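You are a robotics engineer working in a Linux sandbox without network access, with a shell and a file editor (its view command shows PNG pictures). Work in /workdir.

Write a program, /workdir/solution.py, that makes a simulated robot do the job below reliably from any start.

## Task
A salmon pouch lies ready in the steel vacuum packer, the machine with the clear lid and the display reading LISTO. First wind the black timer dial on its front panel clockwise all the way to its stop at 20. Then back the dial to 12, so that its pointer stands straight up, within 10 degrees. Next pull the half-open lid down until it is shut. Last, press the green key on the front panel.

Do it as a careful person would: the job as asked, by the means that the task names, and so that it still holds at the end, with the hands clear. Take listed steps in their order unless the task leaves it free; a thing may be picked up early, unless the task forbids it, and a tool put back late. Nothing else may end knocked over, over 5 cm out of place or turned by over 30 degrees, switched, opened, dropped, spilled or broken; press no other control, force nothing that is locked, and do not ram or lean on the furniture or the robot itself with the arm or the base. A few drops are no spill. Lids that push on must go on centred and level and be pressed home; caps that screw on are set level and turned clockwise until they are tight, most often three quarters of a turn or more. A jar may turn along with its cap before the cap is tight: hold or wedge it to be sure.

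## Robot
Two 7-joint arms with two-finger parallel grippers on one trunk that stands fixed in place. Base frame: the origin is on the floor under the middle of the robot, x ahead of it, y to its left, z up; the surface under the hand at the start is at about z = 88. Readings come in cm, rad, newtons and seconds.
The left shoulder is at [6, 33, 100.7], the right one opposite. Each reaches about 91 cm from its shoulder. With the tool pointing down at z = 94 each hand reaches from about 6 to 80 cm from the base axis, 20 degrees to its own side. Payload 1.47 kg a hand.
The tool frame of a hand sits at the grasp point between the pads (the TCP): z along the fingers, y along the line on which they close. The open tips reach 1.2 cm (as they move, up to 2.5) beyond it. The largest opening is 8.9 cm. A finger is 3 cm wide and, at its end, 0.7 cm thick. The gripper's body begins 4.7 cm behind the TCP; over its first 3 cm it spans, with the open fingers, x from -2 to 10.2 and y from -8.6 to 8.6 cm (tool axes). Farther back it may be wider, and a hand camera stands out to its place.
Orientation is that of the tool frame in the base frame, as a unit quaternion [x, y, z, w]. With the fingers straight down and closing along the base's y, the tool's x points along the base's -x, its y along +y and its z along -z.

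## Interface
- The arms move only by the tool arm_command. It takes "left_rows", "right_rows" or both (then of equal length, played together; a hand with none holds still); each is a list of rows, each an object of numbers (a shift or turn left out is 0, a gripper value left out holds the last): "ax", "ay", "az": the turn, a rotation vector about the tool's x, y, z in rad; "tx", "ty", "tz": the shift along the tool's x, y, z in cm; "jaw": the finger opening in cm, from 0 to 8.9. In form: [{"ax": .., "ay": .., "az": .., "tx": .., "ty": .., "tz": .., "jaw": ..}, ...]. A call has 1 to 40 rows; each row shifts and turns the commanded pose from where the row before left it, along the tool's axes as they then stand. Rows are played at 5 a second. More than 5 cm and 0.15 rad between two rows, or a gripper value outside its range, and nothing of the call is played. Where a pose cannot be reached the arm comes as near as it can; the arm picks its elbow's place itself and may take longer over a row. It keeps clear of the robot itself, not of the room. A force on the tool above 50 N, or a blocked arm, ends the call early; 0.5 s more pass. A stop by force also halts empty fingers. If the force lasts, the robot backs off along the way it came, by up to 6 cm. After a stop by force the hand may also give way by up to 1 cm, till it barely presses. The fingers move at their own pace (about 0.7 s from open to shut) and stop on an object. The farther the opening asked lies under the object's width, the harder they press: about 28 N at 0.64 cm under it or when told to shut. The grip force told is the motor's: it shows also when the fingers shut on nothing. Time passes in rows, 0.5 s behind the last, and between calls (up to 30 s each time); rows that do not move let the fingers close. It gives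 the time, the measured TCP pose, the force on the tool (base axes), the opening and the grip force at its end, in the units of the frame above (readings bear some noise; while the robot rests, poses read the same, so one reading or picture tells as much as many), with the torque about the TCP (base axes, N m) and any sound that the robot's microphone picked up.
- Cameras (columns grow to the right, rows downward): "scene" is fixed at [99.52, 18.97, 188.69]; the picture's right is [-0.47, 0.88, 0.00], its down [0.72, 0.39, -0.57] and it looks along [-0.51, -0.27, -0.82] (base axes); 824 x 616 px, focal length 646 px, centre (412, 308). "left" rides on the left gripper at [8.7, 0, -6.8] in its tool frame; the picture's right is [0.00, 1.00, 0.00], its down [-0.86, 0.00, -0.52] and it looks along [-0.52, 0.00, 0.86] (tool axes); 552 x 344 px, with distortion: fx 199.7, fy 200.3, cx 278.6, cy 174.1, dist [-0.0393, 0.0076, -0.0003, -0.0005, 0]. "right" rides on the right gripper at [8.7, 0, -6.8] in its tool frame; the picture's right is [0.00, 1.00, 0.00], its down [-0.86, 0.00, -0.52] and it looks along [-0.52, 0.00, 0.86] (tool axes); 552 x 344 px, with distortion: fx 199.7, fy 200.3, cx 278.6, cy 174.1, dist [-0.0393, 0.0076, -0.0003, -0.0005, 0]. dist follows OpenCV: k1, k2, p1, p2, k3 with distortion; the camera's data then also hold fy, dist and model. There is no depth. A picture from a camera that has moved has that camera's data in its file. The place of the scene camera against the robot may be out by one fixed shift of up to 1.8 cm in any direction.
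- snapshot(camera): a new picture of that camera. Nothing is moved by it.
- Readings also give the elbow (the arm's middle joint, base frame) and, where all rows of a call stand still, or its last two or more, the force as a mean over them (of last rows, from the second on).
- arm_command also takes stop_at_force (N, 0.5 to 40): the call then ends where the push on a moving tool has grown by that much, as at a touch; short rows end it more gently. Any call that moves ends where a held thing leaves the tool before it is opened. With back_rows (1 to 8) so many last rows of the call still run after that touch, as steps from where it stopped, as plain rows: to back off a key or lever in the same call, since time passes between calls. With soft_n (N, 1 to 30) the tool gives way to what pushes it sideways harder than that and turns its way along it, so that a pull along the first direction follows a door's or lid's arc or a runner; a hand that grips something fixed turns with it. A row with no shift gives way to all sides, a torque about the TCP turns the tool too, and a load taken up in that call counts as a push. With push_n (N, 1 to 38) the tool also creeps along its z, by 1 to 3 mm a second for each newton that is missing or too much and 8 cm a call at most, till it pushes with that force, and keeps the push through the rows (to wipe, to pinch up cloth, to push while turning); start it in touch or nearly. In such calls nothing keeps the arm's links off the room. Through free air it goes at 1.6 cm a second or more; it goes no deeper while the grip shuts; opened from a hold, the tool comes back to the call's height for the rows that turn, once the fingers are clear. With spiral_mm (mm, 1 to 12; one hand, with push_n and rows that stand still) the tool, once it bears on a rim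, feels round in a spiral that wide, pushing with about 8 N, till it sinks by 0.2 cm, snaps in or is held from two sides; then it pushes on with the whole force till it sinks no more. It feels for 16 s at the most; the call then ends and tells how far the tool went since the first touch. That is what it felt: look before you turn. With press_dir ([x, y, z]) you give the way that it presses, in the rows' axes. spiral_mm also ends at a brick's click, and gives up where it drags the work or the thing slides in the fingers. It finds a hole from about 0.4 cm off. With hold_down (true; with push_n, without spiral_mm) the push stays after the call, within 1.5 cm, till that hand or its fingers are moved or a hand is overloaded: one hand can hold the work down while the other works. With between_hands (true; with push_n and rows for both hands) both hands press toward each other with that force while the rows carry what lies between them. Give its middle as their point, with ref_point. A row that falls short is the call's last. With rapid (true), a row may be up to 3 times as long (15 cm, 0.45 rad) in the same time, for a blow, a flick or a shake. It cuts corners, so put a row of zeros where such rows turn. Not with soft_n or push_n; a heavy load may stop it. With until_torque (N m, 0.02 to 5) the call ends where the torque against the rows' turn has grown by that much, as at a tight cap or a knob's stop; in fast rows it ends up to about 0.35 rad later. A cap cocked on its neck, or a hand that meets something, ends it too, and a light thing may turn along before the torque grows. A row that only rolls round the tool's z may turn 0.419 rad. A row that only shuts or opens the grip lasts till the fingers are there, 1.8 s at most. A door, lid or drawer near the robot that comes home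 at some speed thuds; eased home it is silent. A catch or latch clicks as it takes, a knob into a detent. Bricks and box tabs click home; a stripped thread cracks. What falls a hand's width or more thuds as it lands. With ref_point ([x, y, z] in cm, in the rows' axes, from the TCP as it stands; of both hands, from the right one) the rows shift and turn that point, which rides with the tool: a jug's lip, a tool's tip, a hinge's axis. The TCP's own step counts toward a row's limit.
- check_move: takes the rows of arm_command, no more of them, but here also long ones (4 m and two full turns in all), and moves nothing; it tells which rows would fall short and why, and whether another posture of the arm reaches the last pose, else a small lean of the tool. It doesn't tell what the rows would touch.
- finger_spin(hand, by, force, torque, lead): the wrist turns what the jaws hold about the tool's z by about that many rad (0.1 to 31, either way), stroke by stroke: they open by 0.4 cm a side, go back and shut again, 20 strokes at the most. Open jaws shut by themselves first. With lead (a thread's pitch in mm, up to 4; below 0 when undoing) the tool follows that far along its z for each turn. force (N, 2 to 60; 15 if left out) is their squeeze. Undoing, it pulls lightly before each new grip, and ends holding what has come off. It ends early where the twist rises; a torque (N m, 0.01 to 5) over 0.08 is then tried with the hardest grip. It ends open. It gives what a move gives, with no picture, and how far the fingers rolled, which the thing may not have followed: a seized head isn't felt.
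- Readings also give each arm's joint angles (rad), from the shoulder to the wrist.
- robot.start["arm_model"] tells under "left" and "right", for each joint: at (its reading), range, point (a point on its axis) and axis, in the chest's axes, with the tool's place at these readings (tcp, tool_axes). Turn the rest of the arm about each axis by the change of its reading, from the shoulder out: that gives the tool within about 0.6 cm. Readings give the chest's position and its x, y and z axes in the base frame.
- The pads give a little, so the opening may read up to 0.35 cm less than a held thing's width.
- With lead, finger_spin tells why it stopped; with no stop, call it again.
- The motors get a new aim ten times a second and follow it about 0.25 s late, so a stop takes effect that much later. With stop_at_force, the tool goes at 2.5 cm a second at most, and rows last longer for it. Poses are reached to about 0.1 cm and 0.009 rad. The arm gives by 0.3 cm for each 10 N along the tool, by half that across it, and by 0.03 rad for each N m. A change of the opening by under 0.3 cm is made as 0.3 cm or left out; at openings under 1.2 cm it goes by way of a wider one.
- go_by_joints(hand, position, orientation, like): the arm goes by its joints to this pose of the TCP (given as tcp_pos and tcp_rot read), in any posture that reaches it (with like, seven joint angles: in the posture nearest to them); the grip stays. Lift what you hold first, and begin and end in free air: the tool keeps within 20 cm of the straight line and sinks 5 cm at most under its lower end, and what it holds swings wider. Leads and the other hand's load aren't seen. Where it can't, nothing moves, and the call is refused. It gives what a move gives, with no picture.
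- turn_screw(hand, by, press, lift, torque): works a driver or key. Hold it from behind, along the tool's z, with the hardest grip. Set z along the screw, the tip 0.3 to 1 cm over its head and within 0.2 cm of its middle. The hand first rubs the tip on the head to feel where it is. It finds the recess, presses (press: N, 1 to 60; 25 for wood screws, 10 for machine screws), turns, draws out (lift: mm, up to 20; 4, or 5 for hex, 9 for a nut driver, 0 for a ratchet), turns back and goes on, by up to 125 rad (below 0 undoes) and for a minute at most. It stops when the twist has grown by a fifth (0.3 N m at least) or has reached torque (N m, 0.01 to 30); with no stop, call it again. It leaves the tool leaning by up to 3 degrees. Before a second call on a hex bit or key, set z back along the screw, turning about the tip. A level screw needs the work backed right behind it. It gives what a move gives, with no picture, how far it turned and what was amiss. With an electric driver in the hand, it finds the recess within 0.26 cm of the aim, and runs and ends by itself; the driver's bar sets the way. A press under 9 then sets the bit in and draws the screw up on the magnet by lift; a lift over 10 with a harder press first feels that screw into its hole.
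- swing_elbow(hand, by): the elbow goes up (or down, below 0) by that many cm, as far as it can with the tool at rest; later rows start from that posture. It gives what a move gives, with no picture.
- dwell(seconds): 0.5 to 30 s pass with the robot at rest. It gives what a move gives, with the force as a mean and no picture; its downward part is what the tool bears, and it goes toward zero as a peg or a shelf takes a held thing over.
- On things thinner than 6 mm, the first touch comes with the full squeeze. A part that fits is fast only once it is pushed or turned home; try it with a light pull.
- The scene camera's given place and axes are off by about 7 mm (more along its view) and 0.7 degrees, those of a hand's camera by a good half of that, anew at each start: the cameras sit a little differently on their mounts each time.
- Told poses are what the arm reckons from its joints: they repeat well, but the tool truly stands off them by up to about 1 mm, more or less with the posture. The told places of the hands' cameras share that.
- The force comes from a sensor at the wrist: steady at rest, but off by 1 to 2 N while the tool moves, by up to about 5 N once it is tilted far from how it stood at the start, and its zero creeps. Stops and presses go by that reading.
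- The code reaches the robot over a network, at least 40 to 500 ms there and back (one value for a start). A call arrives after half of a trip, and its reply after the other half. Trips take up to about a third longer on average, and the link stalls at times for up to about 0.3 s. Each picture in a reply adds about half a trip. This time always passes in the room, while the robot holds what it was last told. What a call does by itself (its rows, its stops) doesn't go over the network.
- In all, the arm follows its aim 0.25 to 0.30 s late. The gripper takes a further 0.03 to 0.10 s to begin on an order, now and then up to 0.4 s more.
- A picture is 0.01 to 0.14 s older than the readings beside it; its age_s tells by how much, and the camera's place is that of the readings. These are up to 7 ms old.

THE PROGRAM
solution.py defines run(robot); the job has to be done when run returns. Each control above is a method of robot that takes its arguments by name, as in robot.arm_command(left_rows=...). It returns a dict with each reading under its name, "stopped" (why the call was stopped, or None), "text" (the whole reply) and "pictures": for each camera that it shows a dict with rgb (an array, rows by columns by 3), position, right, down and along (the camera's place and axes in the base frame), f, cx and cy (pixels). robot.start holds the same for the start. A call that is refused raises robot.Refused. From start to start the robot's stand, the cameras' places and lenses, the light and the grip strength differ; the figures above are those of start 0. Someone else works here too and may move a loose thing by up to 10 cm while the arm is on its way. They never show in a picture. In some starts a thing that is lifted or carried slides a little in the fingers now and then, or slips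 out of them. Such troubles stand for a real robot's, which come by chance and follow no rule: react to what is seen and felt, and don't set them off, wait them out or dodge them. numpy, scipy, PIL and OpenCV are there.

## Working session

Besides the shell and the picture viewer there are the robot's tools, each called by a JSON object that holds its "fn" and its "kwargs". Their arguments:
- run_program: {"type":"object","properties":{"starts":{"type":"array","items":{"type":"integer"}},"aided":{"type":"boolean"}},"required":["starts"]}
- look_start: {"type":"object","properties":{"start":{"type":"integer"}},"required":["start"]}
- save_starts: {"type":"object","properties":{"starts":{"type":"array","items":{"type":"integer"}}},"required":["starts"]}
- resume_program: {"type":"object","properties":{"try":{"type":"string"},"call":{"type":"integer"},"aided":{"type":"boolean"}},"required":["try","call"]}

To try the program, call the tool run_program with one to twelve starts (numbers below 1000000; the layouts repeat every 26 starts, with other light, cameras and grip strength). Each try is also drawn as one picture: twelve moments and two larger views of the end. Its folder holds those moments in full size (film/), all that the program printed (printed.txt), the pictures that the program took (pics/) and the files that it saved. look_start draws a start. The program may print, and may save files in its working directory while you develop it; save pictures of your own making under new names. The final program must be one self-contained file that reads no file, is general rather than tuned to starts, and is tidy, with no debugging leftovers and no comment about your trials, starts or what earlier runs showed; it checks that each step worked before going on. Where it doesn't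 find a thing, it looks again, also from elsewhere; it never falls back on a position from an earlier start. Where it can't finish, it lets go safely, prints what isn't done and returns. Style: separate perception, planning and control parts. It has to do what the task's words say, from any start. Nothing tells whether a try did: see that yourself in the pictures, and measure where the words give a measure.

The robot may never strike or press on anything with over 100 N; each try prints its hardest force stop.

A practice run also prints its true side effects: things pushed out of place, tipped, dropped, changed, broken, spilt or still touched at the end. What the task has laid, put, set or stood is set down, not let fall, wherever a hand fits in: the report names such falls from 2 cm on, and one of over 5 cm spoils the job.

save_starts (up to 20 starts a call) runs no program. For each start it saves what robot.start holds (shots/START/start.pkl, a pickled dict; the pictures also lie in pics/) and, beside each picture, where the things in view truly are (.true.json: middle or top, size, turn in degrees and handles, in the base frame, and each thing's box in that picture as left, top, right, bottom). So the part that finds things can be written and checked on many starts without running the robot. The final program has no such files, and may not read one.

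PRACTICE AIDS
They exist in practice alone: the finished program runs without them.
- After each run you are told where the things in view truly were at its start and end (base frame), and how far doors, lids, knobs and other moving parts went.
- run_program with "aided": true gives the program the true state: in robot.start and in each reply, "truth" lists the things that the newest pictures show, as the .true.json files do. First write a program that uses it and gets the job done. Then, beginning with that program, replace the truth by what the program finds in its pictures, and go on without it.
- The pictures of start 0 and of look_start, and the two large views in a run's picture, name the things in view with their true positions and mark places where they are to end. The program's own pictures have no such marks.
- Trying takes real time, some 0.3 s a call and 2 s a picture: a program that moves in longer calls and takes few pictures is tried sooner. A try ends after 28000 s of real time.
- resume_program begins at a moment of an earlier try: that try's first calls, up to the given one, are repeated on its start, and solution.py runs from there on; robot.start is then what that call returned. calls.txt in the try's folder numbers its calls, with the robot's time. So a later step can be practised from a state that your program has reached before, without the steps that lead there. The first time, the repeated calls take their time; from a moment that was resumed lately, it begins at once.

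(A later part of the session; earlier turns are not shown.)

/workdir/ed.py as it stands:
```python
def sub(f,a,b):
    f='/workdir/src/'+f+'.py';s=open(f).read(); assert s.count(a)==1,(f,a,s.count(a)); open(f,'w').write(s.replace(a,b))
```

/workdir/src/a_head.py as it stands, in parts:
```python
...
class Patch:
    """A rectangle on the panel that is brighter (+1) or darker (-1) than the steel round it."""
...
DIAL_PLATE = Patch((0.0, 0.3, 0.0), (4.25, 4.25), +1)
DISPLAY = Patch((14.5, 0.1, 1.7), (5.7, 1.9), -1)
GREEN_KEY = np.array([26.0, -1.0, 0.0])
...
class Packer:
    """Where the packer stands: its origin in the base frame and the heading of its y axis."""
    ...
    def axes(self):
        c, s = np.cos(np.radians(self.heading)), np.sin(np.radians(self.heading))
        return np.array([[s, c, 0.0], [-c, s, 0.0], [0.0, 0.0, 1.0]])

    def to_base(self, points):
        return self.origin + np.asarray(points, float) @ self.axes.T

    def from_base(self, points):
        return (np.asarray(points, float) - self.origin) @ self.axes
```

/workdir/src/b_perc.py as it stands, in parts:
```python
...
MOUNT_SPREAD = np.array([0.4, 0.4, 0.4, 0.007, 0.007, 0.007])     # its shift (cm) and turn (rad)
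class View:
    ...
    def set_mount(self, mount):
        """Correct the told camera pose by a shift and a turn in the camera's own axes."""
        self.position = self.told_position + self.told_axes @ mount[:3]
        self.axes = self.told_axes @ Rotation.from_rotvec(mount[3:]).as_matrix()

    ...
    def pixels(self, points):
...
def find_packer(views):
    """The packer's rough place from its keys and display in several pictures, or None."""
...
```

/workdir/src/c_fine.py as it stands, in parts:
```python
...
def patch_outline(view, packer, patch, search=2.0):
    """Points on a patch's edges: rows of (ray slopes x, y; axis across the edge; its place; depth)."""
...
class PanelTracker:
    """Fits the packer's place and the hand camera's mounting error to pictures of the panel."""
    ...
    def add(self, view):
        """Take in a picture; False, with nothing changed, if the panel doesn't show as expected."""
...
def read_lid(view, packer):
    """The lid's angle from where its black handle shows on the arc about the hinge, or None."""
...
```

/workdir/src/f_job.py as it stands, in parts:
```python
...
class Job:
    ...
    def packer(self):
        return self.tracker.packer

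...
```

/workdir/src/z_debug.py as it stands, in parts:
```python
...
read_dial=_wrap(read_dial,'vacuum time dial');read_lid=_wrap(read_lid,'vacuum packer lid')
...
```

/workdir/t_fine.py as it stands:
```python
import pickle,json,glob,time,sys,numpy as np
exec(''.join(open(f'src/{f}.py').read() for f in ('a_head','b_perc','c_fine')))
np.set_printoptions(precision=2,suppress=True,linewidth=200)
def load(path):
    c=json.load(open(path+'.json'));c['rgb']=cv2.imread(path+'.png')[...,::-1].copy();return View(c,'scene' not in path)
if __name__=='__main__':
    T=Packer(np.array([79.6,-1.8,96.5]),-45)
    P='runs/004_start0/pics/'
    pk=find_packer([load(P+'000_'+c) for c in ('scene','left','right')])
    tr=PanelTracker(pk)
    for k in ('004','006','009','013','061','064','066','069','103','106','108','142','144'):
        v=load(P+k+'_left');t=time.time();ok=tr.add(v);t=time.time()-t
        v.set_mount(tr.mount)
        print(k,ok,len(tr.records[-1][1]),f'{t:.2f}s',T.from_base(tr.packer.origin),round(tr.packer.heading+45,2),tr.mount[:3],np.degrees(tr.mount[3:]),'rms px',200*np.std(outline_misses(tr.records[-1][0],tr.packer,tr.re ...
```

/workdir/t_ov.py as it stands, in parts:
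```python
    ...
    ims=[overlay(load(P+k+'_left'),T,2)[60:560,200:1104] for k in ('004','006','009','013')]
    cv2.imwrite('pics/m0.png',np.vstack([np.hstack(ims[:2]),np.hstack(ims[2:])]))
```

```bash
cd /workdir && cut -c1-260 runs/007_start6/printed.txt
```

```text
4.3 survey/swing/move n=18 p [ 13.48 -33.41  22.53] e [-14.6 -45.   -0.6] F [ 0.5 -2.8  0.8] T [0.21 0.1  0.15] w 8.88 q [ 1.1 -0.7 -0.6  2.2  0.1  0.8 -0.6]
6.5 survey/swing n=7 p [ 15.58 -22.89   7.76] e [0.4 0.1 0.3] F [ 1.  -4.  -0.5] T [0.07 0.01 0.18] w 8.88 q [ 2.3 -1.  -1.7  2.6 -0.2 -1.  -0.9]
   snap survey/look [0.0, 25.0, -0.0]
   fit True 32 [-0.01 -1.07  0.04] 0.1 [-0. -0. -0.] [-0.15  0.13 -0.21]
9.7 survey/move n=12 p [ -0.01 -12.88   0.07] e [ 0.2  0.4 80.1] F [ 1.3 -3.3 -0.7] T [ 0.11 -0.    0.25] w 3.0 q [ 2.6 -1.1 -2.3  1.9 -0.8 -0.8 -1.7]
   snap survey/look/look [0.0, 25.0, -0.0]
   fit True 33 [ 0.28 -0.69  0.22] -0.2 [-0.62 -0.35 -0.21] [-0.29  1.64 -0.1 ]
Done: find the packer (None)
12.9 grip_dial/look_at_dial/move n=12 p [  0.03 -13.05   0.02] e [ 0.1 -0.1  0.1] F [ 1.5 -3.9 -0.1] T [0.04 0.02 0.25] w 3.0 q [ 2.4 -1.4 -1.9  2.  -0.6 -0.6 -0.9]
   snap grip_dial/look_at_dial/look/look [0.0, 25.0, -0.0]
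   fit False 33 [0. 0. 0.] 0.0 [0. 0. 0.] [0. 0. 0.]
    vacuum time dial -0.03264102383961218
16.3 grip_dial/look_at_dial/move n=13 p [  0.02 -12.92   0.01] e [ -0.4  -0.2 -90. ] F [ 1.3 -3.4 -0.5] T [0.08 0.03 0.22] w 3.0 q [ 2.4 -1.7 -1.6  2.1  0.  -0.5 -0.2]
   snap grip_dial/look_at_dial/look/look [0.0, 25.0, -0.0]
   fit True 24 [ 0.12 -0.57  0.  ] -0.53 [-0.4  -0.11 -0.03] [-0.16  1.34  0.05]
    vacuum time dial -0.2008394338229516
17.6 wind_dial/grip_dial/move n=3 p [-0.01 -6.77 -0.01] e [  0.1  -0.2 -90.1] F [ 1.3 -3.5 -0.2] T [0.05 0.01 0.23] w 3.0 q [ 2.6 -1.7 -1.5  1.8  0.  -0.4 -0.2]
20.4 wind_dial/grip_dial/creep n=11 p [-0.05 -4.   -0.01] e [  0.1   0.4 -90. ] F [ 1.7 -3.7 -0.8] T [0.11 0.01 0.28] w 3.0 q [ 2.7 -1.7 -1.5  1.7 -0.  -0.4 -0.2]
21.4 grip_dial/grip/set_jaw n=1 p [-0.06 -4.    0.  ] e [  0.1   0.4 -90. ] F [ 1.5 -3.6 -0.7] T [0.25 0.13 0.22] w 1.08 q [ 2.7 -1.7 -1.5  1.7 -0.  -0.4 -0.2]
23.0 wind_dial/turn_dial n=5 p [-0.04 -4.    0.03] e [ -0.1   0.4 -58.1] F [ 1.5 -3.3  1.9] T [-0.04 -0.04  0.34] w 1.08 q [ 2.7 -1.7 -1.6  1.7 -0.2 -0.4 -0.4]
24.6 wind_dial/turn_dial n=5 p [-0.03 -4.02  0.07] e [  0.1   0.4 -25.8] F [ 1.1 -3.3  1.8] T [-0.19 -0.04  0.03] w 1.08 q [ 2.7 -1.6 -1.8  1.6 -0.5 -0.4 -0.6]
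26.1 wind_dial/turn_dial n=5 p [-0.   -4.02  0.07] e [-0.2  0.6  5.8] F [ 2.5 -3.7  2.4] T [ 0.17 -0.    0.12] w 1.08 q [ 2.7 -1.5 -1.9  1.6 -0.7 -0.5 -0.9] heard: click
27.7 wind_dial/turn_dial n=5 p [ 0.04 -4.02  0.06] e [-0.3  0.5 38. ] F [ 3.2 -3.   0.8] T [-0.01  0.03  0.04] w 1.08 q [ 2.8 -1.4 -2.1  1.5 -0.8 -0.6 -1.1]
29.5 wind_dial/turn_dial n=5 p [ 0.07 -4.    0.04] e [-0.2  0.4 70.3] F [ 5.  -4.9 -0.9] T [ 0.13 -0.04  0.1 ] w 1.08 q [ 2.9 -1.3 -2.3  1.5 -0.9 -0.7 -1.4]
30.7 wind_dial/turn_dial n=3 p [ 0.08 -4.01  0.02] e [-0.2  0.5 83.7] F [ 3.5 -2.5 -0.5] T [ 0.13  0.01 -0.35] w 1.08 q [ 2.9 -1.2 -2.3  1.5 -0.9 -0.7 -1.6]
33.6 wind_dial/feel_dial_stop n=21 p [ 0.07 -4.02  0.01] e [-0.2  0.4 90.1] F [ 3.3 -3.  -0.8] T [ 0.1  -0.11  0.08] w 1.08 q [ 2.9 -1.3 -2.3  1.5 -0.9 -0.7 -1.7] heard: click stopped in row 12 (left hand): the torque grew by the amount asked; the commanded po
34.8 wind_dial/feel_dial_stop n=12 p [ 0.07 -4.02  0.01] e [-0.2  0.4 90.1] F [ 3.1 -3.5 -0.6] T [ 0.07 -0.11  0.  ] w 1.08 q [ 2.9 -1.3 -2.3  1.5 -0.9 -0.7 -1.7] stopped in row 4 (left hand): the torque grew by the amount asked; the commanded pose is now the 
Done: wind the dial to its stop (stop felt at 180 degrees)
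36.4 set_dial/turn_dial n=5 p [ 0.07 -4.02  0.04] e [ 0.1  0.5 58.3] F [ 1.2 -3.6 -0.1] T [-0.08  0.03  0.37] w 1.08 q [ 2.8 -1.4 -2.1  1.5 -0.8 -0.6 -1.4]
37.9 set_dial/turn_dial n=5 p [ 0.04 -4.02  0.07] e [ 0.2  0.4 26. ] F [-0.7 -4.4  1.1] T [-0.19 -0.02  0.43] w 1.08 q [ 2.7 -1.5 -1.9  1.6 -0.7 -0.5 -1.2]
39.3 set_dial/turn_dial n=4 p [ 0.03 -4.02  0.07] e [-0.2  0.5  0. ] F [-0.6 -3.6  1.4] T [-0.17 -0.03  0.37] w 1.08 q [ 2.7 -1.6 -1.8  1.6 -0.5 -0.4 -1. ] heard: click
40.3 let_go/withdraw/set_jaw n=1 p [ 0.1  -4.02  0.02] e [-0.2  0.5  0. ] F [ 1.3 -3.3 -0.3] T [0.05 0.01 0.23] w 3.0 q [ 2.7 -1.6 -1.8  1.6 -0.5 -0.4 -1. ]
42.3 let_go/withdraw/move n=3 p [  0.06 -12.97  -0.02] e [-0.2  0.5  0. ] F [ 1.5 -3.3 -0.5] T [0.08 0.01 0.25] w 3.0 q [ 2.4 -1.5 -1.8  2.  -0.6 -0.5 -1. ]
   snap set_dial/look_at_dial/look/look [90.0, 25.0, -0.0]
   fit True 48 [ 0.08 -0.47  0.02] -0.65 [-0.29 -0.12  0.01] [-0.11  1.14  0.16]
    vacuum time dial 89.40106720244692
Done: back the dial to 12 (the pointer leans by 0.0 degrees)
45.8 shut_lid/look_at_lid/move n=13 p [ 15.2  -21.95  32.08] e [0.1 4.9 0.1] F [ 1.8 -3.5 -0.1] T [ 0.01 -0.01  0.28] w 3.0 q [ 1.9 -0.6 -1.   2.3  0.1 -0.6 -0.7]
   snap shut_lid/look_at_lid/look/look [90.0, 25.0, -0.0]
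   fit False 48 [0. 0. 0.] 0.0 [0. 0. 0.] [0. 0. 0.]
    vacuum packer lid 24.77926309386784
50.0 shut_lid/grip_handle/move n=13 p [14.81 -8.8  37.19] e [ -0.   -5.1 -89.8] F [ 1.5 -3.3 -0.3] T [0.11 0.04 0.24] w 5.01 q [ 2.8 -0.2 -2.   1.6  0.9 -0.   0.5]
   snap shut_lid/grip_handle/look/look [90.0, 25.0, -0.0]
   fit False 48 [0. 0. 0.] 0.0 [0. 0. 0.] [0. 0. 0.]
    vacuum packer lid 24.638810976715924
52.0 shut_lid/grip_handle/move n=2 p [15.05 -4.25 36.96] e [ -0.1  -4.8 -90.1] F [ 1.6 -3.5 -0.3] T [0.08 0.04 0.28] w 5.01 q [ 3.1 -0.4 -2.3  1.5  0.3 -0.1  1. ]
54.4 shut_lid/grip_handle/creep n=9 p [15.    0.19 36.54] e [ -0.2  -4.8 -90.2] F [ 1.6 -3.5 -0.2] T [0.09 0.04 0.26] w 5.01 q [ 3.1 -0.7 -2.   1.1 -1.1  0.1  2. ]
55.5 grip_handle/grip/set_jaw n=1 p [15.02  0.16 36.52] e [  0.   -4.9 -90. ] F [ 1.6 -3.3  0. ] T [ 0.08 -0.04  0.49] w 1.56 q [ 3.1 -0.7 -2.   1.1 -1.1  0.1  2. ]
57.3 shut_lid/pull_lid n=6 p [15.   -1.85 31.57] e [  0.4   1.2 -89.8] F [ 3.3 -5.3  0.5] T [0.16 0.01 0.49] w 1.56 q [ 2.9 -0.8 -1.9  1.2 -2.2  0.1  3. ]
59.1 shut_lid/pull_lid n=6 p [15.   -3.36 26.25] e [  0.8   7.4 -89.9] F [ 3.  -2.7  0.3] T [0.14 0.1  0.66] w 1.56 q [ 2.7 -1.2 -1.5  1.5 -2.8  0.3  3.1]
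60.9 shut_lid/pull_lid n=6 p [14.98 -4.26 20.97] e [  0.6  13.2 -89.8] F [ 0.4 -5.1  0.8] T [0.25 0.05 0.31] w 1.56 q [ 2.7 -1.7 -1.3  1.6 -3.1  0.4  2.9]
62.2 shut_lid/pull_lid n=5 p [14.96 -4.53 18.16] e [  0.2  16.2 -89.9] F [ 1.  -6.2  2.4] T [-0.01 -0.06  0.61] w 1.56 q [ 2.9 -2.  -1.   1.6 -3.1  0.4  2.5] left hand out of reach, approached as far as the arm can: row 4 (row 4: joint 2, 5 at its end (1 is at
66.0 shut_lid/pull_lid/creep n=27 p [14.94 -4.62 16.71] e [ -0.9  15.6 -89.6] F [ 1.4 -6.6  2.6] T [ 0.07 -0.11 -0.13] w 1.56 q [ 2.8 -2.  -1.1  1.6 -3.1  0.3  2.5] left hand out of reach, approached as far as the arm can: row 16 (row 16: joint 2, 5 at its end
69.8 shut_lid/pull_lid/creep n=27 p [14.92 -4.67 15.3 ] e [ -1.6  15.  -89.4] F [ 3.  -7.5  2.6] T [ 0.25 -0.17  0.37] w 1.56 q [ 2.8 -2.  -1.1  1.6 -3.1  0.3  2.5] left hand out of reach, approached as far as the arm can: row 16 (row 16: joint 2, 5 at its end
73.4 shut_lid/pull_lid/creep n=27 p [14.93 -4.67 14.49] e [ -2.2  14.4 -89.3] F [ 0.3 -4.   0.5] T [-0.07  0.11 -0.1 ] w 1.56 q [ 2.8 -2.  -1.1  1.6 -3.1  0.3  2.5] stopped in row 15 (left hand): the force on the tool changed by as much as was asked; the comma
74.6 let_go/withdraw/set_jaw n=1 p [14.93 -4.67 14.49] e [ -2.2  14.4 -89.3] F [ 1.4 -3.5 -0.8] T [ 0.01 -0.04  0.26] w 5.04 q [ 2.8 -2.  -1.1  1.6 -3.1  0.3  2.5]
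75.5 let_go/withdraw/move n=4 p [14.62 -7.89 13.86] e [ -2.8  13.6 -89.1] F [ 1.3 -3.8 -0.9] T [ 0.02 -0.04  0.25] w 5.04 q [ 2.7 -2.  -1.2  1.8 -3.1  0.3  2.5] left hand out of reach, approached as far as the arm can: row 2 (row 2: joint 2, 5 at its end (1 is
76.5 let_go/withdraw/move n=2 p [ 14.57 -10.68  13.21] e [ -2.9  13.4 -89.3] F [ 1.4 -3.7 -0.7] T [ 0.01 -0.05  0.27] w 5.04 q [ 2.6 -2.  -1.3  1.9 -3.1  0.3  2.6] left hand out of reach, approached as far as the arm can: row 2 (row 2: joint 2, 5 at its end (1
77.3 let_go/withdraw/move n=1 p [ 14.47 -11.69  12.92] e [ -2.9  13.4 -89.3] F [ 1.  -3.5 -0.9] T [ 0.04 -0.04  0.23] w 5.04 q [ 2.5 -2.  -1.3  1.9 -3.1  0.3  2.6] left hand out of reach, approached as far as the arm can: row 1 (row 1: joint 2, 5 at its end (1
Could not shut the lid: a pose is out of the arm's reach
78.1 let_go/withdraw/set_jaw n=1 p [ 14.47 -11.67  12.96] e [ -2.9  13.4 -89.3] F [ 1.4 -3.5 -1.1] T [ 0.08 -0.05  0.26] w 5.04 q [ 2.5 -2.  -1.3  1.9 -3.1  0.3  2.6]
79.4 let_go/withdraw/move n=3 p [ 13.96 -20.42  11.03] e [ -3.   12.7 -89. ] F [ 1.3 -3.6 -0.5] T [-0.03 -0.04  0.28] w 5.04 q [ 2.2 -2.  -1.4  2.2 -3.1  0.4  2.7]
Not done: shut the lid; press the green key
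```

```bash
cd /workdir && cat > t_cal.py <<'EOF'
import glob,os,pickle
from t_fine import *
ORG={0:(79.6,-1.8,96.5),3:(79.6,-1.8,96.5),6:(79.6,-1.8,96.5),1:(79.6,5.2,96.5),4:(79.6,5.2,96.5),2:(76.1,1.7,96.5),8:(83.2,1.7,96.5),11:(83.2,1.7,96.5)}
data=[]
for r in sorted(glob.glob('runs/00[3-7]_*')):
    s=int(r.split('start')[1]);T=Packer(np.array(ORG[s]),-45.)
    for p in sorted(glob.glob(r+'/pics/*_left.png')):
        v=load(p[:-4])
        e=T.from_base(v.position)
        if (v.axes[:,2]@T.axes)[1]<0.5: continue
        rows=[]
        for k,patch in enumerate((DIAL_PLATE,DISPLAY)):
            o=patch_outline(v,T,patch,1.2)
            if len(o)<6: continue
            for row in o:
                ax=int(row[2]);side=int(row[3]>patch.centre[ax])
                rows.append([row[0],row[1],ax,k*4+ax+side])
        if len(rows)>=10:
            v.rgb=v.grey=None
            data.append((r,s,p,v,np.array(rows)))
            print(p,e,len(rows))
pickle.dump([(r,s,p,v.told_position,v.told_axes,rows) for r,s,p,v,rows in data],open('cal.pkl','wb'))
EOF
python3 t_cal.py; grep -h -i "pivot" shots/0/pics/*scene.true.json | head -3 | cut -c1-600
```

```text
runs/003_start0/pics/010_left.png [ 12.95 -28.17  13.86] 48
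runs/003_start0/pics/013_left.png [  0.01 -20.8   10.8 ] 48
runs/003_start0/pics/016_left.png [ -0.05 -13.89   8.82] 38
runs/004_start0/pics/004_left.png [ 12.96 -28.69  13.76] 48
runs/004_start0/pics/006_left.png [ -0.09 -15.7   10.77] 38
runs/004_start0/pics/009_left.png [  8.68 -15.73   2.1 ] 24
runs/004_start0/pics/013_left.png [ -8.74 -15.7    1.92] 16
runs/004_start0/pics/015_left.png [ -8.73 -13.73  -0.09] 14
runs/004_start0/pics/017_left.png [ -8.73 -10.68  -0.02] 10
runs/004_start0/pics/020_left.png [ -8.73 -10.66   0.04] 10
runs/004_start0/pics/024_left.png [ -6.16 -10.68   6.17] 10
runs/004_start0/pics/029_left.png [  0.01 -10.63   8.71] 20
runs/004_start0/pics/034_left.png [  6.07 -10.68   6.21] 20
runs/004_start0/pics/038_left.png [  8.46 -10.69   2.  ] 18
runs/004_start0/pics/041_left.png [  8.53 -10.71   1.61] 17
runs/004_start0/pics/043_left.png [  8.56 -10.7    1.23] 17
runs/004_start0/pics/045_left.png [  8.63 -10.7    0.86] 17
runs/004_start0/pics/048_left.png [  8.65 -10.7    0.5 ] 17
runs/004_start0/pics/050_left.png [  8.65 -10.72   0.14] 16
runs/004_start0/pics/052_left.png [  8.65 -10.73  -0.06] 16
runs/004_start0/pics/054_left.png [  8.68 -10.73  -0.47] 18
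runs/004_start0/pics/057_left.png [  0.25 -10.66   8.81] 20
runs/004_start0/pics/059_left.png [  0.39 -10.73   8.66] 20
runs/004_start0/pics/061_left.png [  0.04 -15.79   8.57] 40
runs/004_start0/pics/069_left.png [  6.24 -12.98  42.85] 32
runs/004_start0/pics/086_left.png [  6.24 -10.98  19.84] 10
runs/004_start0/pics/089_left.png [  6.23 -11.15  16.71] 12
runs/004_start0/pics/091_left.png [  6.24 -11.2   15.75] 12
runs/004_start0/pics/095_left.png [  6.23 -11.21  14.79] 12
runs/004_start0/pics/098_left.png [  6.26 -11.19  14.41] 12
runs/004_start0/pics/101_left.png [  6.26 -11.21  14.34] 12
runs/004_start0/pics/103_left.png [  6.33 -21.14  13.49] 32
runs/004_start0/pics/106_left.png [ 14.92 -28.79  16.76] 48
runs/004_start0/pics/108_left.png [ 25.14 -14.4    9.14] 24
runs/004_start0/pics/111_left.png [ 25.55 -10.71   8.67] 14
runs/004_start0/pics/113_left.png [ 25.57 -10.59   8.68] 14
runs/004_start0/pics/115_left.png [ 25.53 -10.37   8.71] 14
runs/004_start0/pics/117_left.png [ 25.57 -10.22   8.68] 12
runs/004_start0/pics/120_left.png [ 25.52 -10.1    8.67] 12
runs/004_start0/pics/122_left.png [25.5  -9.96  8.7 ] 11
runs/004_start0/pics/124_left.png [25.55 -9.84  8.68] 10
runs/004_start0/pics/126_left.png [25.54 -9.72  8.67] 10
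runs/004_start0/pics/142_left.png [ 14.96 -27.92  16.89] 42
runs/004_start0/pics/144_left.png [ 14.96 -27.92  16.89] 42
runs/005_start8/pics/002_left.png [ 15.52 -29.41  15.83] 48
runs/005_start8/pics/005_left.png [ -0.06 -19.58   8.59] 48
runs/005_start8/pics/007_left.png [  8.56 -19.49   1.63] 33
runs/005_start8/pics/010_left.png [ -0.12 -19.47   8.69] 48
runs/005_start8/pics/012_left.png [  0.   -19.5    8.67] 48
runs/005_start8/pics/015_left.png [ -8.6  -19.53  -0.1 ] 24
runs/005_start8/pics/041_left.png [ -0.06 -19.52   8.7 ] 48
runs/005_start8/pics/064_left.png [ 14.89 -30.49  16.68] 48
runs/005_start8/pics/066_left.png [ 14.96 -30.57  16.68] 48
runs/005_start8/pics/069_left.png [ 25.92 -17.     8.63] 32
runs/005_start8/pics/075_left.png [ 14.93 -30.55  16.63] 48
runs/006_start1/pics/003_left.png [ 15.46 -30.7   15.58] 48
runs/006_start1/pics/005_left.png [  8.5  -19.37   1.42] 33
runs/006_start1/pics/008_left.png [ -0.23 -19.37   8.69] 48
runs/006_start1/pics/010_left.png [ -8.51 -19.47  -0.08] 24
runs/006_start1/pics/032_left.png [  0.04 -19.49   8.83] 48
runs/006_start1/pics/053_left.png [ 15.   -30.45  16.57] 48
runs/006_start1/pics/056_left.png [ 15.   -30.49  16.55] 48
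runs/006_start1/pics/058_left.png [ 26.1  -16.88   8.59] 32
runs/006_start1/pics/065_left.png [ 15.   -30.45  16.56] 48
runs/006_start11/pics/002_left.png [ 15.71 -30.46  16.77] 48
runs/006_start2/pics/002_left.png [ 16.04 -30.62  16.35] 48
runs/006_start3/pics/002_left.png [ 15.97 -31.71  17.05] 48
runs/006_start3/pics/005_left.png [  8.62 -19.57   1.53] 33
runs/006_start3/pics/007_left.png [ -0.08 -19.6    8.8 ] 48
runs/006_start3/pics/010_left.png [ -8.77 -19.63   0.07] 24
runs/006_start3/pics/031_left.png [ -0.04 -19.75   8.85] 48
runs/006_start3/pics/052_left.png [ 14.97 -30.78  16.61] 48
runs/006_start3/pics/054_left.png [ 15.02 -30.75  16.8 ] 48
runs/006_start3/pics/056_left.png [ 26.09 -17.19   8.61] 32
runs/006_start3/pics/063_left.png [ 14.98 -30.73  16.62] 48
runs/007_start11/pics/004_left.png [ 15.68 -30.53  16.77] 48
runs/007_start11/pics/006_left.png [  8.56 -19.59   1.61] 33
runs/007_start11/pics/009_left.png [ -0.14 -19.7    8.71] 48
runs/007_start11/pics/011_left.png [ -8.83 -19.65  -0.06] 24
runs/007_start11/pics/034_left.png [  0.08 -19.49   8.81] 48
runs/007_start11/pics/055_left.png [ 14.92 -30.65  16.83] 48
runs/007_start11/pics/057_left.png [ 15.   -30.73  16.74] 48
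runs/007_start11/pics/060_left.png [ 25.84 -17.27   8.83] 32
runs/007_start11/pics/066_left.png [ 15.03 -30.72  16.75] 48
runs/007_start2/pics/004_left.png [ 16.07 -30.64  16.46] 48
runs/007_start2/pics/006_left.png [  8.65 -19.54   1.55] 32
runs/007_start2/pics/009_left.png [  0.01 -19.65   8.95] 48
runs/007_start2/pics/011_left.png [ -8.88 -19.67  -0.12] 24
runs/007_start2/pics/033_left.png [ -0.01 -19.75   8.75] 48
runs/007_start2/pics/053_left.png [ 15.   -30.73  16.61] 48
runs/007_start2/pics/056_left.png [ 15.01 -30.7   16.74] 48
runs/007_start2/pics/058_left.png [ 26.   -17.16   8.77] 32
runs/007_start2/pics/064_left.png [ 15.1  -30.7   16.75] 48
runs/007_start4/pics/004_left.png [ 15.4  -30.63  16.52] 48
runs/007_start4/pics/006_left.png [  8.53 -19.71   1.48] 32
runs/007_start4/pics/009_left.png [ -0.08 -19.64   8.87] 42
runs/007_start4/pics/011_left.png [ -8.71 -19.64  -0.1 ] 24
runs/007_start4/pics/033_left.png [ -0.07 -19.94   8.7 ] 47
runs/007_start4/pics/054_left.png [ 14.9  -30.65  16.73] 48
runs/007_start4/pics/057_left.png [ 15.   -30.65  16.73] 48
runs/007_start4/pics/059_left.png [ 25.9  -17.3    8.81] 25
runs/007_start4/pics/066_left.png [ 14.97 -30.71  16.74] 48
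runs/007_start6/pics/004_left.png [ 15.63 -29.61  16.47] 48
runs/007_start6/pics/006_left.png [  8.61 -19.56   1.54] 33
runs/007_start6/pics/009_left.png [ -0.   -19.73   8.75] 48
runs/007_start6/pics/011_left.png [ -8.77 -19.59   0.  ] 24
runs/007_start6/pics/032_left.png [ -0.   -19.76   8.65] 48
{"time_s": 0.0, "things": [{"name": "vacuum time dial", "centre": [78.7, -0.9, 96.5], "handles": [[78.1, -0.3, 96.5]], "moves": "turns", "axis": [0.71, -0.71, 0.0], "pivot": [79.6, -1.8, 96.5], "now": 0.0, "shut_open": [0.0, 180.0], "box": [342, 504, 367, 536]}, {"name": "vacuum packer lid", "centre": [87.7, -31.2, 123.0], "handles": [[69.6, -13.0, 133.0]], "moves": "turns", "axis": [0.71, 0.71, 0.0], "pivot": [102.6, -46.0, 111.2], "now": 25.0, "shut_open": [0.0, 60.0], "box": [0, 165, 297, 616]}, {"name": "vacuum start key", "centre": [61.0, -19.9, 96.5], "handles": [[60.5, -19.5, 96.5]], "m
```

```bash
cd /workdir && cat > t_cal2.py <<'EOF'
import pickle,numpy as np
from t_fine import *
from scipy.sparse import lil_matrix
ORG={0:(79.6,-1.8,96.5),3:(79.6,-1.8,96.5),6:(79.6,-1.8,96.5),1:(79.6,5.2,96.5),4:(79.6,5.2,96.5),2:(76.1,1.7,96.5),8:(83.2,1.7,96.5),11:(83.2,1.7,96.5)}
D=[d for d in pickle.load(open('cal.pkl','rb')) if len(d[5])>=16]
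D=[d for d in D if not ('004_start0' in d[0] and int(d[2].split('/')[-1][:3]) in (41,43,45,48,50,52,54,59,144))]
S=sorted({d[1] for d in D})
names=['plate L','plate R','plate B','plate T','disp L','disp R','disp B','disp T']
e0=np.array([-4.25,4.25,-4.25,4.25,8.8,20.2,-.2,3.6])
def model(u,mode):
    pos=u[:8]
    dep=u[8:16] if mode=='free' else np.repeat(u[8:16:4],4)
    return pos,dep
def res(u,mode,ret=False):
    pos,dep=model(u,mode)
    M=u[16:16+6*len(S)].reshape(-1,6);W=u[16+6*len(S):].reshape(-1,6)
    out=[M.ravel(),W.ravel(),0.01*u[8:16]];raw=[]
    for (r,s,p,P,A,rows),w in zip(D,W):
        m=M[S.index(s)]*MOUNT_SPREAD+w*np.array([.05,.05,.05,.001,.001,.001])
        T=Packer(np.array(ORG[s]),-45.)
        eye=T.from_base(P+A@m[:3]);R=T.axes.T@A@Rotation.from_rotvec(m[3:]).as_matrix()
        rays=np.c_[rows[:,:2],np.ones(len(rows))]@R.T;rays/=np.linalg.norm(rays,axis=1,keepdims=True)
        k=rows[:,3].astype(int);ax=rows[:,2].astype(int)
        d=(dep[k]-eye[1])/rays[:,1];pts=eye+d[:,None]*rays
        e=(pts[np.arange(len(k)),ax]-pos[k])/d
        raw.append((k,e));x=e/.0015
        out.append(x/(1+(x/2)**2)**.25)
    return raw if ret else np.concatenate(out)
for mode in ('free','tied'):
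    u=np.r_[e0,np.zeros(8+6*len(S)+6*len(D))]
    n=len(res(u,mode));J=lil_matrix((n,len(u)))
    a=6*len(S)+6*len(D)
    for i in range(a):J[i,16+i]=1
    for i in range(8):J[a+i,8+i]=1
    a+=8
    for i,d in enumerate(D):
        m=len(d[5]);J[a:a+m,:16]=1;j=16+6*S.index(d[1]);J[a:a+m,j:j+6]=1;j=16+6*len(S)+6*i;J[a:a+m,j:j+6]=1;a+=m
    from scipy.optimize._numdiff import approx_derivative,group_columns
    g=group_columns(J)
    f=least_squares(res,u,args=(mode,),jac=lambda u,mode:approx_derivative(res,u,sparsity=(J,g),args=(mode,),method='2-point').toarray(),max_nfev=25)
    pos,dep=model(f.x,mode);print(mode,f.cost,n);print(pos,dep)
    for s,m in zip(S,f.x[16:16+6*len(S)].reshape(-1,6)*MOUNT_SPREAD):print(s,m[:3],np.degrees(m[3:]))
    raw=res(f.x,mode,True);k=np.concatenate([r[0] for r in raw]);e=np.concatenate([r[1] for r in raw])
    print([f'{names[i]} {200*np.std(e[k==i]):.2f} med {200*np.median(abs(e[k==i])):.2f}' for i in range(8)])
    print('wobble rms',f.x[16+6*len(S):].reshape(-1,6).std(axis=0))
EOF
time python3 t_cal2.py
```

```text
free 378.4342826562541 3731
[-4.27  4.29 -4.19  4.32  9.12 20.86 -0.43  3.49] [0.27 0.28 0.15 0.28 0.41 0.32 0.29 0.34]
0 [-0.27  0.02 -0.13] [-0.53  0.55 -0.12]
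1 [-0.23 -0.35 -0.91] [ 0.08 -0.09 -0.07]
2 [-0.    0.4  -0.05] [-0.21  0.19  0.48]
3 [ 0.13 -0.16 -0.31] [-0.32  0.55 -0.52]
4 [-0.08  0.14  0.6 ] [-0.29  0.22  0.31]
6 [-0.07 -0.17  0.05] [0.24 0.72 0.28]
8 [ 0.06 -0.16 -0.77] [-0.41  0.38  0.21]
11 [ 0.1  -0.53 -0.25] [-0.07  0.53 -0.06]
['plate L 0.08 med 0.05', 'plate R 0.13 med 0.08', 'plate B 0.13 med 0.08', 'plate T 0.13 med 0.07', 'disp L 0.15 med 0.08', 'disp R 0.15 med 0.08', 'disp B 0.17 med 0.12', 'disp T 0.16 med 0.09']
wobble rms [0.55 0.47 0.62 0.27 0.29 0.4 ]
tied 433.2234754116083 3731
[-4.27  4.28 -4.23  4.33  9.11 20.86 -0.47  3.49] [0.23 0.23 0.23 0.23 0.37 0.37 0.37 0.37]
0 [-0.22  0.08 -0.15] [-0.37  0.44 -0.19]
1 [-0.17 -0.27 -0.93] [ 0.25 -0.22 -0.11]
2 [ 0.06  0.48 -0.07] [-0.05  0.07  0.44]
3 [ 0.19 -0.08 -0.33] [-0.16  0.42 -0.56]
4 [-0.05  0.22  0.58] [-0.14  0.14  0.28]
6 [-0.   -0.08  0.03] [0.42 0.54 0.24]
8 [ 0.13 -0.08 -0.79] [-0.24  0.23  0.17]
11 [ 0.16 -0.44 -0.26] [ 0.1  0.4 -0.1]
['plate L 0.09 med 0.06', 'plate R 0.13 med 0.09', 'plate B 0.13 med 0.08', 'plate T 0.14 med 0.08', 'disp L 0.17 med 0.10', 'disp R 0.17 med 0.10', 'disp B 0.20 med 0.12', 'disp T 0.16 med 0.10']
wobble rms [0.53 0.51 0.62 0.27 0.51 0.39]
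real	0m9.126s
user	0m16.683s
sys	0m0.164s
```

```bash
cd /workdir && python3 - <<'EOF'
from ed import sub
sub('a_head','DIAL_PLATE = Patch((0.0, 0.3, 0.0), (4.25, 4.25), +1)','DIAL_PLATE = Patch((0.0, 0.23, 0.04), (4.28, 4.28), +1)')
sub('a_head','DISPLAY = Patch((14.5, 0.1, 1.7), (5.7, 1.9), -1)','DISPLAY = Patch((15.0, 0.37, 1.51), (5.87, 1.98), -1)')
sub('a_head','"glow": (14.5, 0.1, 1.7)','"glow": (15.0, 0.2, 1.5)')
sub('b_perc','MOUNT_SPREAD = np.array([0.4, 0.4, 0.4, 0.007, 0.007, 0.007])','MOUNT_SPREAD = np.array([0.3, 0.3, 0.6, 0.007, 0.007, 0.007])')
EOF
cat > t_seq.py <<'EOF'
import glob,os,pickle,re
from t_fine import *
def org(s):
    k=s%26
    return (79.6,-1.8,96.5) if k in (0,3,6,9,12) else (79.6,5.2,96.5) if k in (1,4,7,10,13,15,17,19) else (83.2,1.7,96.5) if k in (8,11,23) else (76.1,1.7,96.5)
if __name__=='__main__':
  for r in sys.argv[1:]:
    s=int(r.rstrip('/').split('start')[1]);T=Packer(np.array(org(s)),-45.)
    P=r+'/pics/'
    st=[load(P+'000_'+c) for c in ('scene','left','right')]
    pk=find_packer(st);tr=None;print(r,'coarse',T.from_base(pk.origin),round(pk.heading+45,2))
    for p in sorted(glob.glob(P+'*_left.png'))[1:]:
        v=load(p[:-4])
        if tr is None: tr=PanelTracker(find_packer(st+[v]) or pk);print('  coarse2',T.from_base(tr.packer.origin),round(tr.packer.heading+45,2))
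        t=time.time();ok=tr.add(v);t=time.time()-t;v.set_mount(tr.mount)
        K=tr.packer;f=lambda x:None if x is None else round(x,1)
        print(' ',p[-12:-9],T.from_base(v.told_position).round(0),int(ok),f'{t:.2f}s','dial',T.from_base(K.origin),'key',T.from_base(K.to_base(GREEN_KEY))-GREEN_KEY,'hd',round(K.heading+45,2),'dial',f(read_dial(v,K)),'lid',f(read_lid(v,K)))
EOF
python3 t_seq.py runs/005_start8 runs/006_start1 runs/006_start3 runs/007_start*
```

```text
runs/005_start8 coarse [ 0.2   0.91 -0.8 ] 0.56
  coarse2 [ 0.03  1.07 -0.76] 0.64
  002 [ 16. -29.  16.] 1 0.04s dial [-0.33  0.72 -0.27] key [-0.33  0.83 -0.27] hd 0.24 dial -2.1 lid None
  005 [ -0. -20.   9.] 1 0.05s dial [-0.2   0.71 -0.32] key [-0.2   0.68 -0.32] hd -0.06 dial 0.5 lid None
  007 [  9. -19.   2.] 1 0.09s dial [-0.01  0.48  0.02] key [-0.02  0.37  0.02] hd -0.24 dial 0.0 lid None
  010 [ -0. -19.   9.] 1 0.07s dial [-0.    0.45  0.03] key [-0.01  0.33  0.03] hd -0.26 dial 0.2 lid None
  012 [  0. -20.   9.] 1 0.09s dial [0.   0.45 0.03] key [-0.    0.33  0.03] hd -0.26 dial 0.7 lid None
  015 [ -9. -20.  -0.] 1 0.13s dial [0.05 0.4  0.04] key [0.05 0.29 0.04] hd -0.24 dial 1.0 lid None
  041 [ -0. -20.   9.] 1 0.13s dial [0.05 0.4  0.04] key [0.05 0.29 0.04] hd -0.24 dial 88.3 lid None
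  044 [ 15. -29.  40.] 0 0.03s dial [0.05 0.4  0.04] key [0.05 0.29 0.04] hd -0.24 dial None lid 25.2
  046 [  6. -15.  38.] 0 0.03s dial [0.05 0.4  0.04] key [0.05 0.29 0.04] hd -0.24 dial None lid 24.9
  064 [ 15. -30.  17.] 1 0.21s dial [0.05 0.34 0.04] key [0.05 0.28 0.04] hd -0.14 dial 100.9 lid 0.1
  066 [ 15. -31.  17.] 1 0.23s dial [0.05 0.31 0.04] key [0.05 0.27 0.04] hd -0.1 dial 100.9 lid 0.0
  069 [ 26. -17.   9.] 1 0.24s dial [0.05 0.29 0.04] key [0.05 0.21 0.04] hd -0.17 dial None lid None
  075 [ 15. -31.  17.] 1 0.27s dial [0.05 0.26 0.04] key [0.05 0.2  0.04] hd -0.13 dial 98.4 lid 0.0
runs/006_start1 coarse [-0.51 -0.72 -0.97] 1.84
  coarse2 [-0.29 -0.61 -0.75] 1.65
  003 [ 15. -31.  16.] 1 0.05s dial [-0.21  0.71 -0.41] key [-0.2   1.17 -0.41] hd 1.02 dial None lid None
  005 [  8. -19.   1.] 1 0.07s dial [ 0.05  0.34 -0.02] key [ 0.05  0.39 -0.02] hd 0.1 dial 1.0 lid None
  008 [ -0. -19.   9.] 1 0.06s dial [ 0.01  0.25 -0.02] key [ 0.01  0.03 -0.02] hd -0.49 dial 1.0 lid None
  010 [ -9. -19.  -0.] 1 0.07s dial [0.05 0.15 0.01] key [ 0.05 -0.01  0.01] hd -0.34 dial -6.3 lid None
  032 [  0. -19.   9.] 1 0.09s dial [0.05 0.19 0.01] key [0.04 0.   0.01] hd -0.41 dial 99.7 lid None
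  035 [ 15. -29.  40.] 0 0.03s dial [0.05 0.19 0.01] key [0.04 0.   0.01] hd -0.41 dial None lid 25.0
  037 [  6. -15.  38.] 0 0.03s dial [0.05 0.19 0.01] key [0.04 0.   0.01] hd -0.41 dial None lid 24.8
  053 [ 15. -30.  17.] 1 0.11s dial [0.05 0.22 0.01] key [0.04 0.02 0.01] hd -0.44 dial 97.4 lid -0.0
  056 [ 15. -30.  17.] 1 0.12s dial [0.05 0.21 0.02] key [0.04 0.03 0.02] hd -0.41 dial 101.6 lid 0.0
  058 [ 26. -17.   9.] 1 0.16s dial [0.06 0.22 0.03] key [ 0.05 -0.01  0.03] hd -0.51 dial None lid None
  065 [ 15. -30.  17.] 1 0.20s dial [0.05 0.23 0.03] key [0.04 0.   0.03] hd -0.52 dial 102.1 lid -0.0
runs/006_start3 coarse [ 0.54 -1.38  0.33] 1.19
  coarse2 [ 0.07 -0.95  0.08] 1.14
  002 [ 16. -32.  17.] 1 0.04s dial [-0.28  0.27 -0.07] key [-0.28  0.15 -0.07] hd -0.26 dial -0.1 lid None
  005 [  9. -20.   2.] 1 0.05s dial [-0.12  0.26  0.05] key [-0.12  0.13  0.05] hd -0.28 dial 0.4 lid None
  007 [ -0. -20.   9.] 1 0.06s dial [-0.09  0.23  0.02] key [-0.09  0.11  0.02] hd -0.27 dial 0.3 lid None
  010 [ -9. -20.   0.] 1 0.07s dial [-0.02  0.16  0.02] key [-0.02  0.03  0.02] hd -0.27 dial 0.7 lid None
  031 [ -0. -20.   9.] 1 0.08s dial [-0.03  0.13  0.01] key [-0.03  0.02  0.01] hd -0.25 dial 90.4 lid None
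  034 [ 15. -29.  40.] 0 0.03s dial [-0.03  0.13  0.01] key [-0.03  0.02  0.01] hd -0.25 dial None lid 25.1
  036 [  6. -15.  38.] 0 0.03s dial [-0.03  0.13  0.01] key [-0.03  0.02  0.01] hd -0.25 dial None lid 24.9
  052 [ 15. -31.  17.] 1 0.11s dial [-0.03  0.14  0.01] key [-0.04  0.03  0.01] hd -0.25 dial 97.9 lid 0.0
  054 [ 15. -31.  17.] 1 0.12s dial [-0.03  0.12  0.01] key [-0.04  0.03  0.01] hd -0.21 dial 99.2 lid 0.0
  056 [ 26. -17.   9.] 1 0.16s dial [-0.02  0.12  0.01] key [-0.03 -0.01  0.01] hd -0.28 dial None lid None
  063 [ 15. -31.  17.] 1 0.19s dial [-0.03  0.11  0.01] key [-0.03 -0.    0.01] hd -0.25 dial 98.0 lid 0.0
runs/007_start11 coarse [ 0.16 -0.1  -0.  ] 1.03
  coarse2 [-0.09  0.05 -0.34] 1.06
  004 [ 16. -31.  17.] 1 0.04s dial [-0.2   0.06 -0.48] key [-0.19  0.49 -0.48] hd 0.95 dial None lid None
  006 [  9. -20.   2.] 1 0.06s dial [ 0.07 -0.36  0.03] key [ 0.08 -0.14  0.03] hd 0.49 dial -0.1 lid None
  009 [ -0. -20.   9.] 1 0.06s dial [ 0.04 -0.41  0.03] key [ 0.04 -0.32  0.03] hd 0.2 dial 1.5 lid None
  011 [ -9. -20.  -0.] 1 0.07s dial [ 0.05 -0.41  0.02] key [ 0.05 -0.35  0.02] hd 0.14 dial 1.3 lid None
  034 [  0. -19.   9.] 1 0.10s dial [ 0.05 -0.48  0.02] key [ 0.05 -0.43  0.02] hd 0.1 dial 89.8 lid None
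  036 [ 15. -29.  40.] 0 0.03s dial [ 0.05 -0.48  0.02] key [ 0.05 -0.43  0.02] hd 0.1 dial None lid 25.0
  039 [  6. -15.  38.] 0 0.03s dial [ 0.05 -0.48  0.02] key [ 0.05 -0.43  0.02] hd 0.1 dial None lid 24.9
  055 [ 15. -31.  17.] 1 0.13s dial [ 0.05 -0.46  0.02] key [ 0.05 -0.38  0.02] hd 0.18 dial 99.1 lid 0.0
  057 [ 15. -31.  17.] 1 0.15s dial [ 0.05 -0.45  0.02] key [ 0.05 -0.34  0.02] hd 0.24 dial 98.3 lid 0.0
  060 [ 26. -17.   9.] 1 0.19s dial [ 0.05 -0.46  0.02] key [ 0.05 -0.37  0.02] hd 0.21 dial None lid None
  066 [ 15. -31.  17.] 1 0.22s dial [ 0.05 -0.44  0.02] key [ 0.05 -0.33  0.02] hd 0.26 dial 99.4 lid -0.0
runs/007_start2 coarse [ 0.52 -0.25 -0.39] 1.01
  coarse2 [ 0.31 -0.09 -0.12] 1.01
  004 [ 16. -31.  16.] 1 0.04s dial [-0.32  0.27  0.5 ] key [-0.32  0.37  0.5 ] hd 0.22 dial 1.2 lid None
  006 [  9. -20.   2.] 1 0.07s dial [-0.13  0.71 -0.02] key [-0.13  0.7  -0.02] hd -0.03 dial -0.0 lid None
  009 [  0. -20.   9.] 1 0.06s dial [-0.08  0.63 -0.03] key [-0.09  0.54 -0.03] hd -0.21 dial 0.6 lid None
  011 [ -9. -20.  -0.] 1 0.08s dial [-0.04  0.57 -0.01] key [-0.04  0.48 -0.01] hd -0.19 dial 0.6 lid None
  033 [ -0. -20.   9.] 1 0.08s dial [-0.04  0.57 -0.01] key [-0.04  0.46 -0.01] hd -0.22 dial 91.2 lid None
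  035 [ 15. -29.  40.] 0 0.03s dial [-0.04  0.57 -0.01] key [-0.04  0.46 -0.01] hd -0.22 dial None lid 25.2
  038 [  6. -15.  38.] 0 0.03s dial [-0.04  0.57 -0.01] key [-0.04  0.46 -0.01] hd -0.22 dial None lid 24.9
  053 [ 15. -31.  17.] 1 0.09s dial [-0.04  0.55 -0.  ] key [-0.04  0.43 -0.  ] hd -0.26 dial 96.1 lid 0.0
  056 [ 15. -31.  17.] 1 0.12s dial [-0.04  0.54  0.  ] key [-0.04  0.43  0.  ] hd -0.26 dial 97.7 lid 0.1
  058 [ 26. -17.   9.] 1 0.15s dial [-0.03  0.53  0.  ] key [-0.03  0.36  0.  ] hd -0.37 dial None lid None
  064 [ 15. -31.  17.] 1 0.18s dial [-0.03  0.53  0.01] key [-0.03  0.37  0.01] hd -0.36 dial 99.6 lid 0.0
runs/007_start4 coarse [ 0.13  0.   -0.29] 0.39
  coarse2 [ 0.15  0.15 -0.  ] 0.22
  004 [ 15. -31.  17.] 1 0.05s dial [-0.03 -0.4   0.52] key [-0.02 -0.24  0.52] hd 0.34 dial 0.2 lid None
  006 [  9. -20.   1.] 1 0.07s dial [-0.03 -0.02  0.06] key [-0.03 -0.02  0.06] hd 0.0 dial -0.1 lid None
  009 [ -0. -20.   9.] 1 0.06s dial [-0.06 -0.01  0.05] key [-0.06 -0.07  0.05] hd -0.14 dial -0.1 lid None
  011 [ -9. -20.  -0.] 1 0.07s dial [-0.03 -0.03  0.03] key [-0.03 -0.1   0.03] hd -0.15 dial -8.3 lid None
  033 [ -0. -20.   9.] 1 0.10s dial [-0.03 -0.04  0.03] key [-0.03 -0.11  0.03] hd -0.16 dial 99.2 lid None
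  036 [ 15. -29.  40.] 0 0.03s dial [-0.03 -0.04  0.03] key [-0.03 -0.11  0.03] hd -0.16 dial None lid 25.0
  038 [  6. -15.  38.] 0 0.04s dial [-0.03 -0.04  0.03] key [-0.03 -0.11  0.03] hd -0.16 dial None lid 24.9
  054 [ 15. -31.  17.] 1 0.10s dial [-0.03 -0.04  0.04] key [-0.04 -0.11  0.04] hd -0.15 dial 96.0 lid 0.0
  057 [ 15. -31.  17.] 1 0.13s dial [-0.03 -0.02  0.04] key [-0.04 -0.1   0.04] hd -0.17 dial 97.0 lid 0.0
  059 [ 26. -17.   9.] 1 0.16s dial [-0.03 -0.03  0.04] key [-0.03 -0.14  0.04] hd -0.24 dial None lid None
  066 [ 15. -31.  17.] 1 0.17s dial [-0.03 -0.02  0.04] key [-0.03 -0.12  0.04] hd -0.22 dial 97.6 lid 0.0
runs/007_start6 coarse [ 0.34  0.9  -0.18] 0.57
  coarse2 [ 0.09  0.95 -0.44] 0.6
  004 [ 16. -30.  16.] 1 0.04s dial [-0.25 -0.25 -0.49] key [-0.23  0.4  -0.49] hd 1.43 dial None lid None
  006 [  9. -20.   2.] 1 0.06s dial [-0.04 -0.1  -0.14] key [-0.03  0.23 -0.14] hd 0.72 dial -0.4 lid None
  009 [ -0. -20.   9.] 1 0.08s dial [-0.07 -0.1  -0.05] key [-0.07  0.04 -0.05] hd 0.32 dial -1.6 lid None
  011 [ -9. -20.   0.] 1 0.08s dial [-0.03 -0.1  -0.01] key [-0.03 -0.04 -0.01] hd 0.14 dial 0.0 lid None
  032 [ -0. -20.   9.] 1 0.11s dial [-0.03 -0.17 -0.01] key [-0.02 -0.14 -0.01] hd 0.08 dial 88.5 lid None
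  035 [ 15. -29.  40.] 0 0.03s dial [-0.03 -0.17 -0.01] key [-0.02 -0.14 -0.01] hd 0.08 dial None lid 25.1
  037 [  6. -15.  38.] 0 0.04s dial [-0.03 -0.17 -0.01] key [-0.02 -0.14 -0.01] hd 0.08 dial None lid 24.9
```

```bash
cd /workdir && cat > t_dialview.py <<'EOF'
from t_seq import *
ims=[]
for r,k in (('006_start1','032'),('007_start4','033'),('006_start3','031'),('007_start6','032'),('006_start1','010'),('007_start4','011'),('007_start4','009'),('007_start4','006')):
    s=int(r.split('start')[1]);T=Packer(np.array(org(s)),-45.)
    v=load(f'runs/{r}/pics/{k}_left');u=v.pixels(T.to_base([0,-2,0.])).astype(int)
    c=v.rgb[max(u[1]-36,0):u[1]+36,u[0]-36:u[0]+36]
    c=cv2.resize(c,(360,360),interpolation=cv2.INTER_CUBIC);cv2.putText(c,r+' '+k,(5,20),0,.6,(255,0,0),2);ims.append(c)
cv2.imwrite('pics/m0.png',np.vstack([np.hstack(ims[:4]),np.hstack(ims[4:])])[...,::-1])
EOF
python3 t_dialview.py
```

```text
(no output)
```

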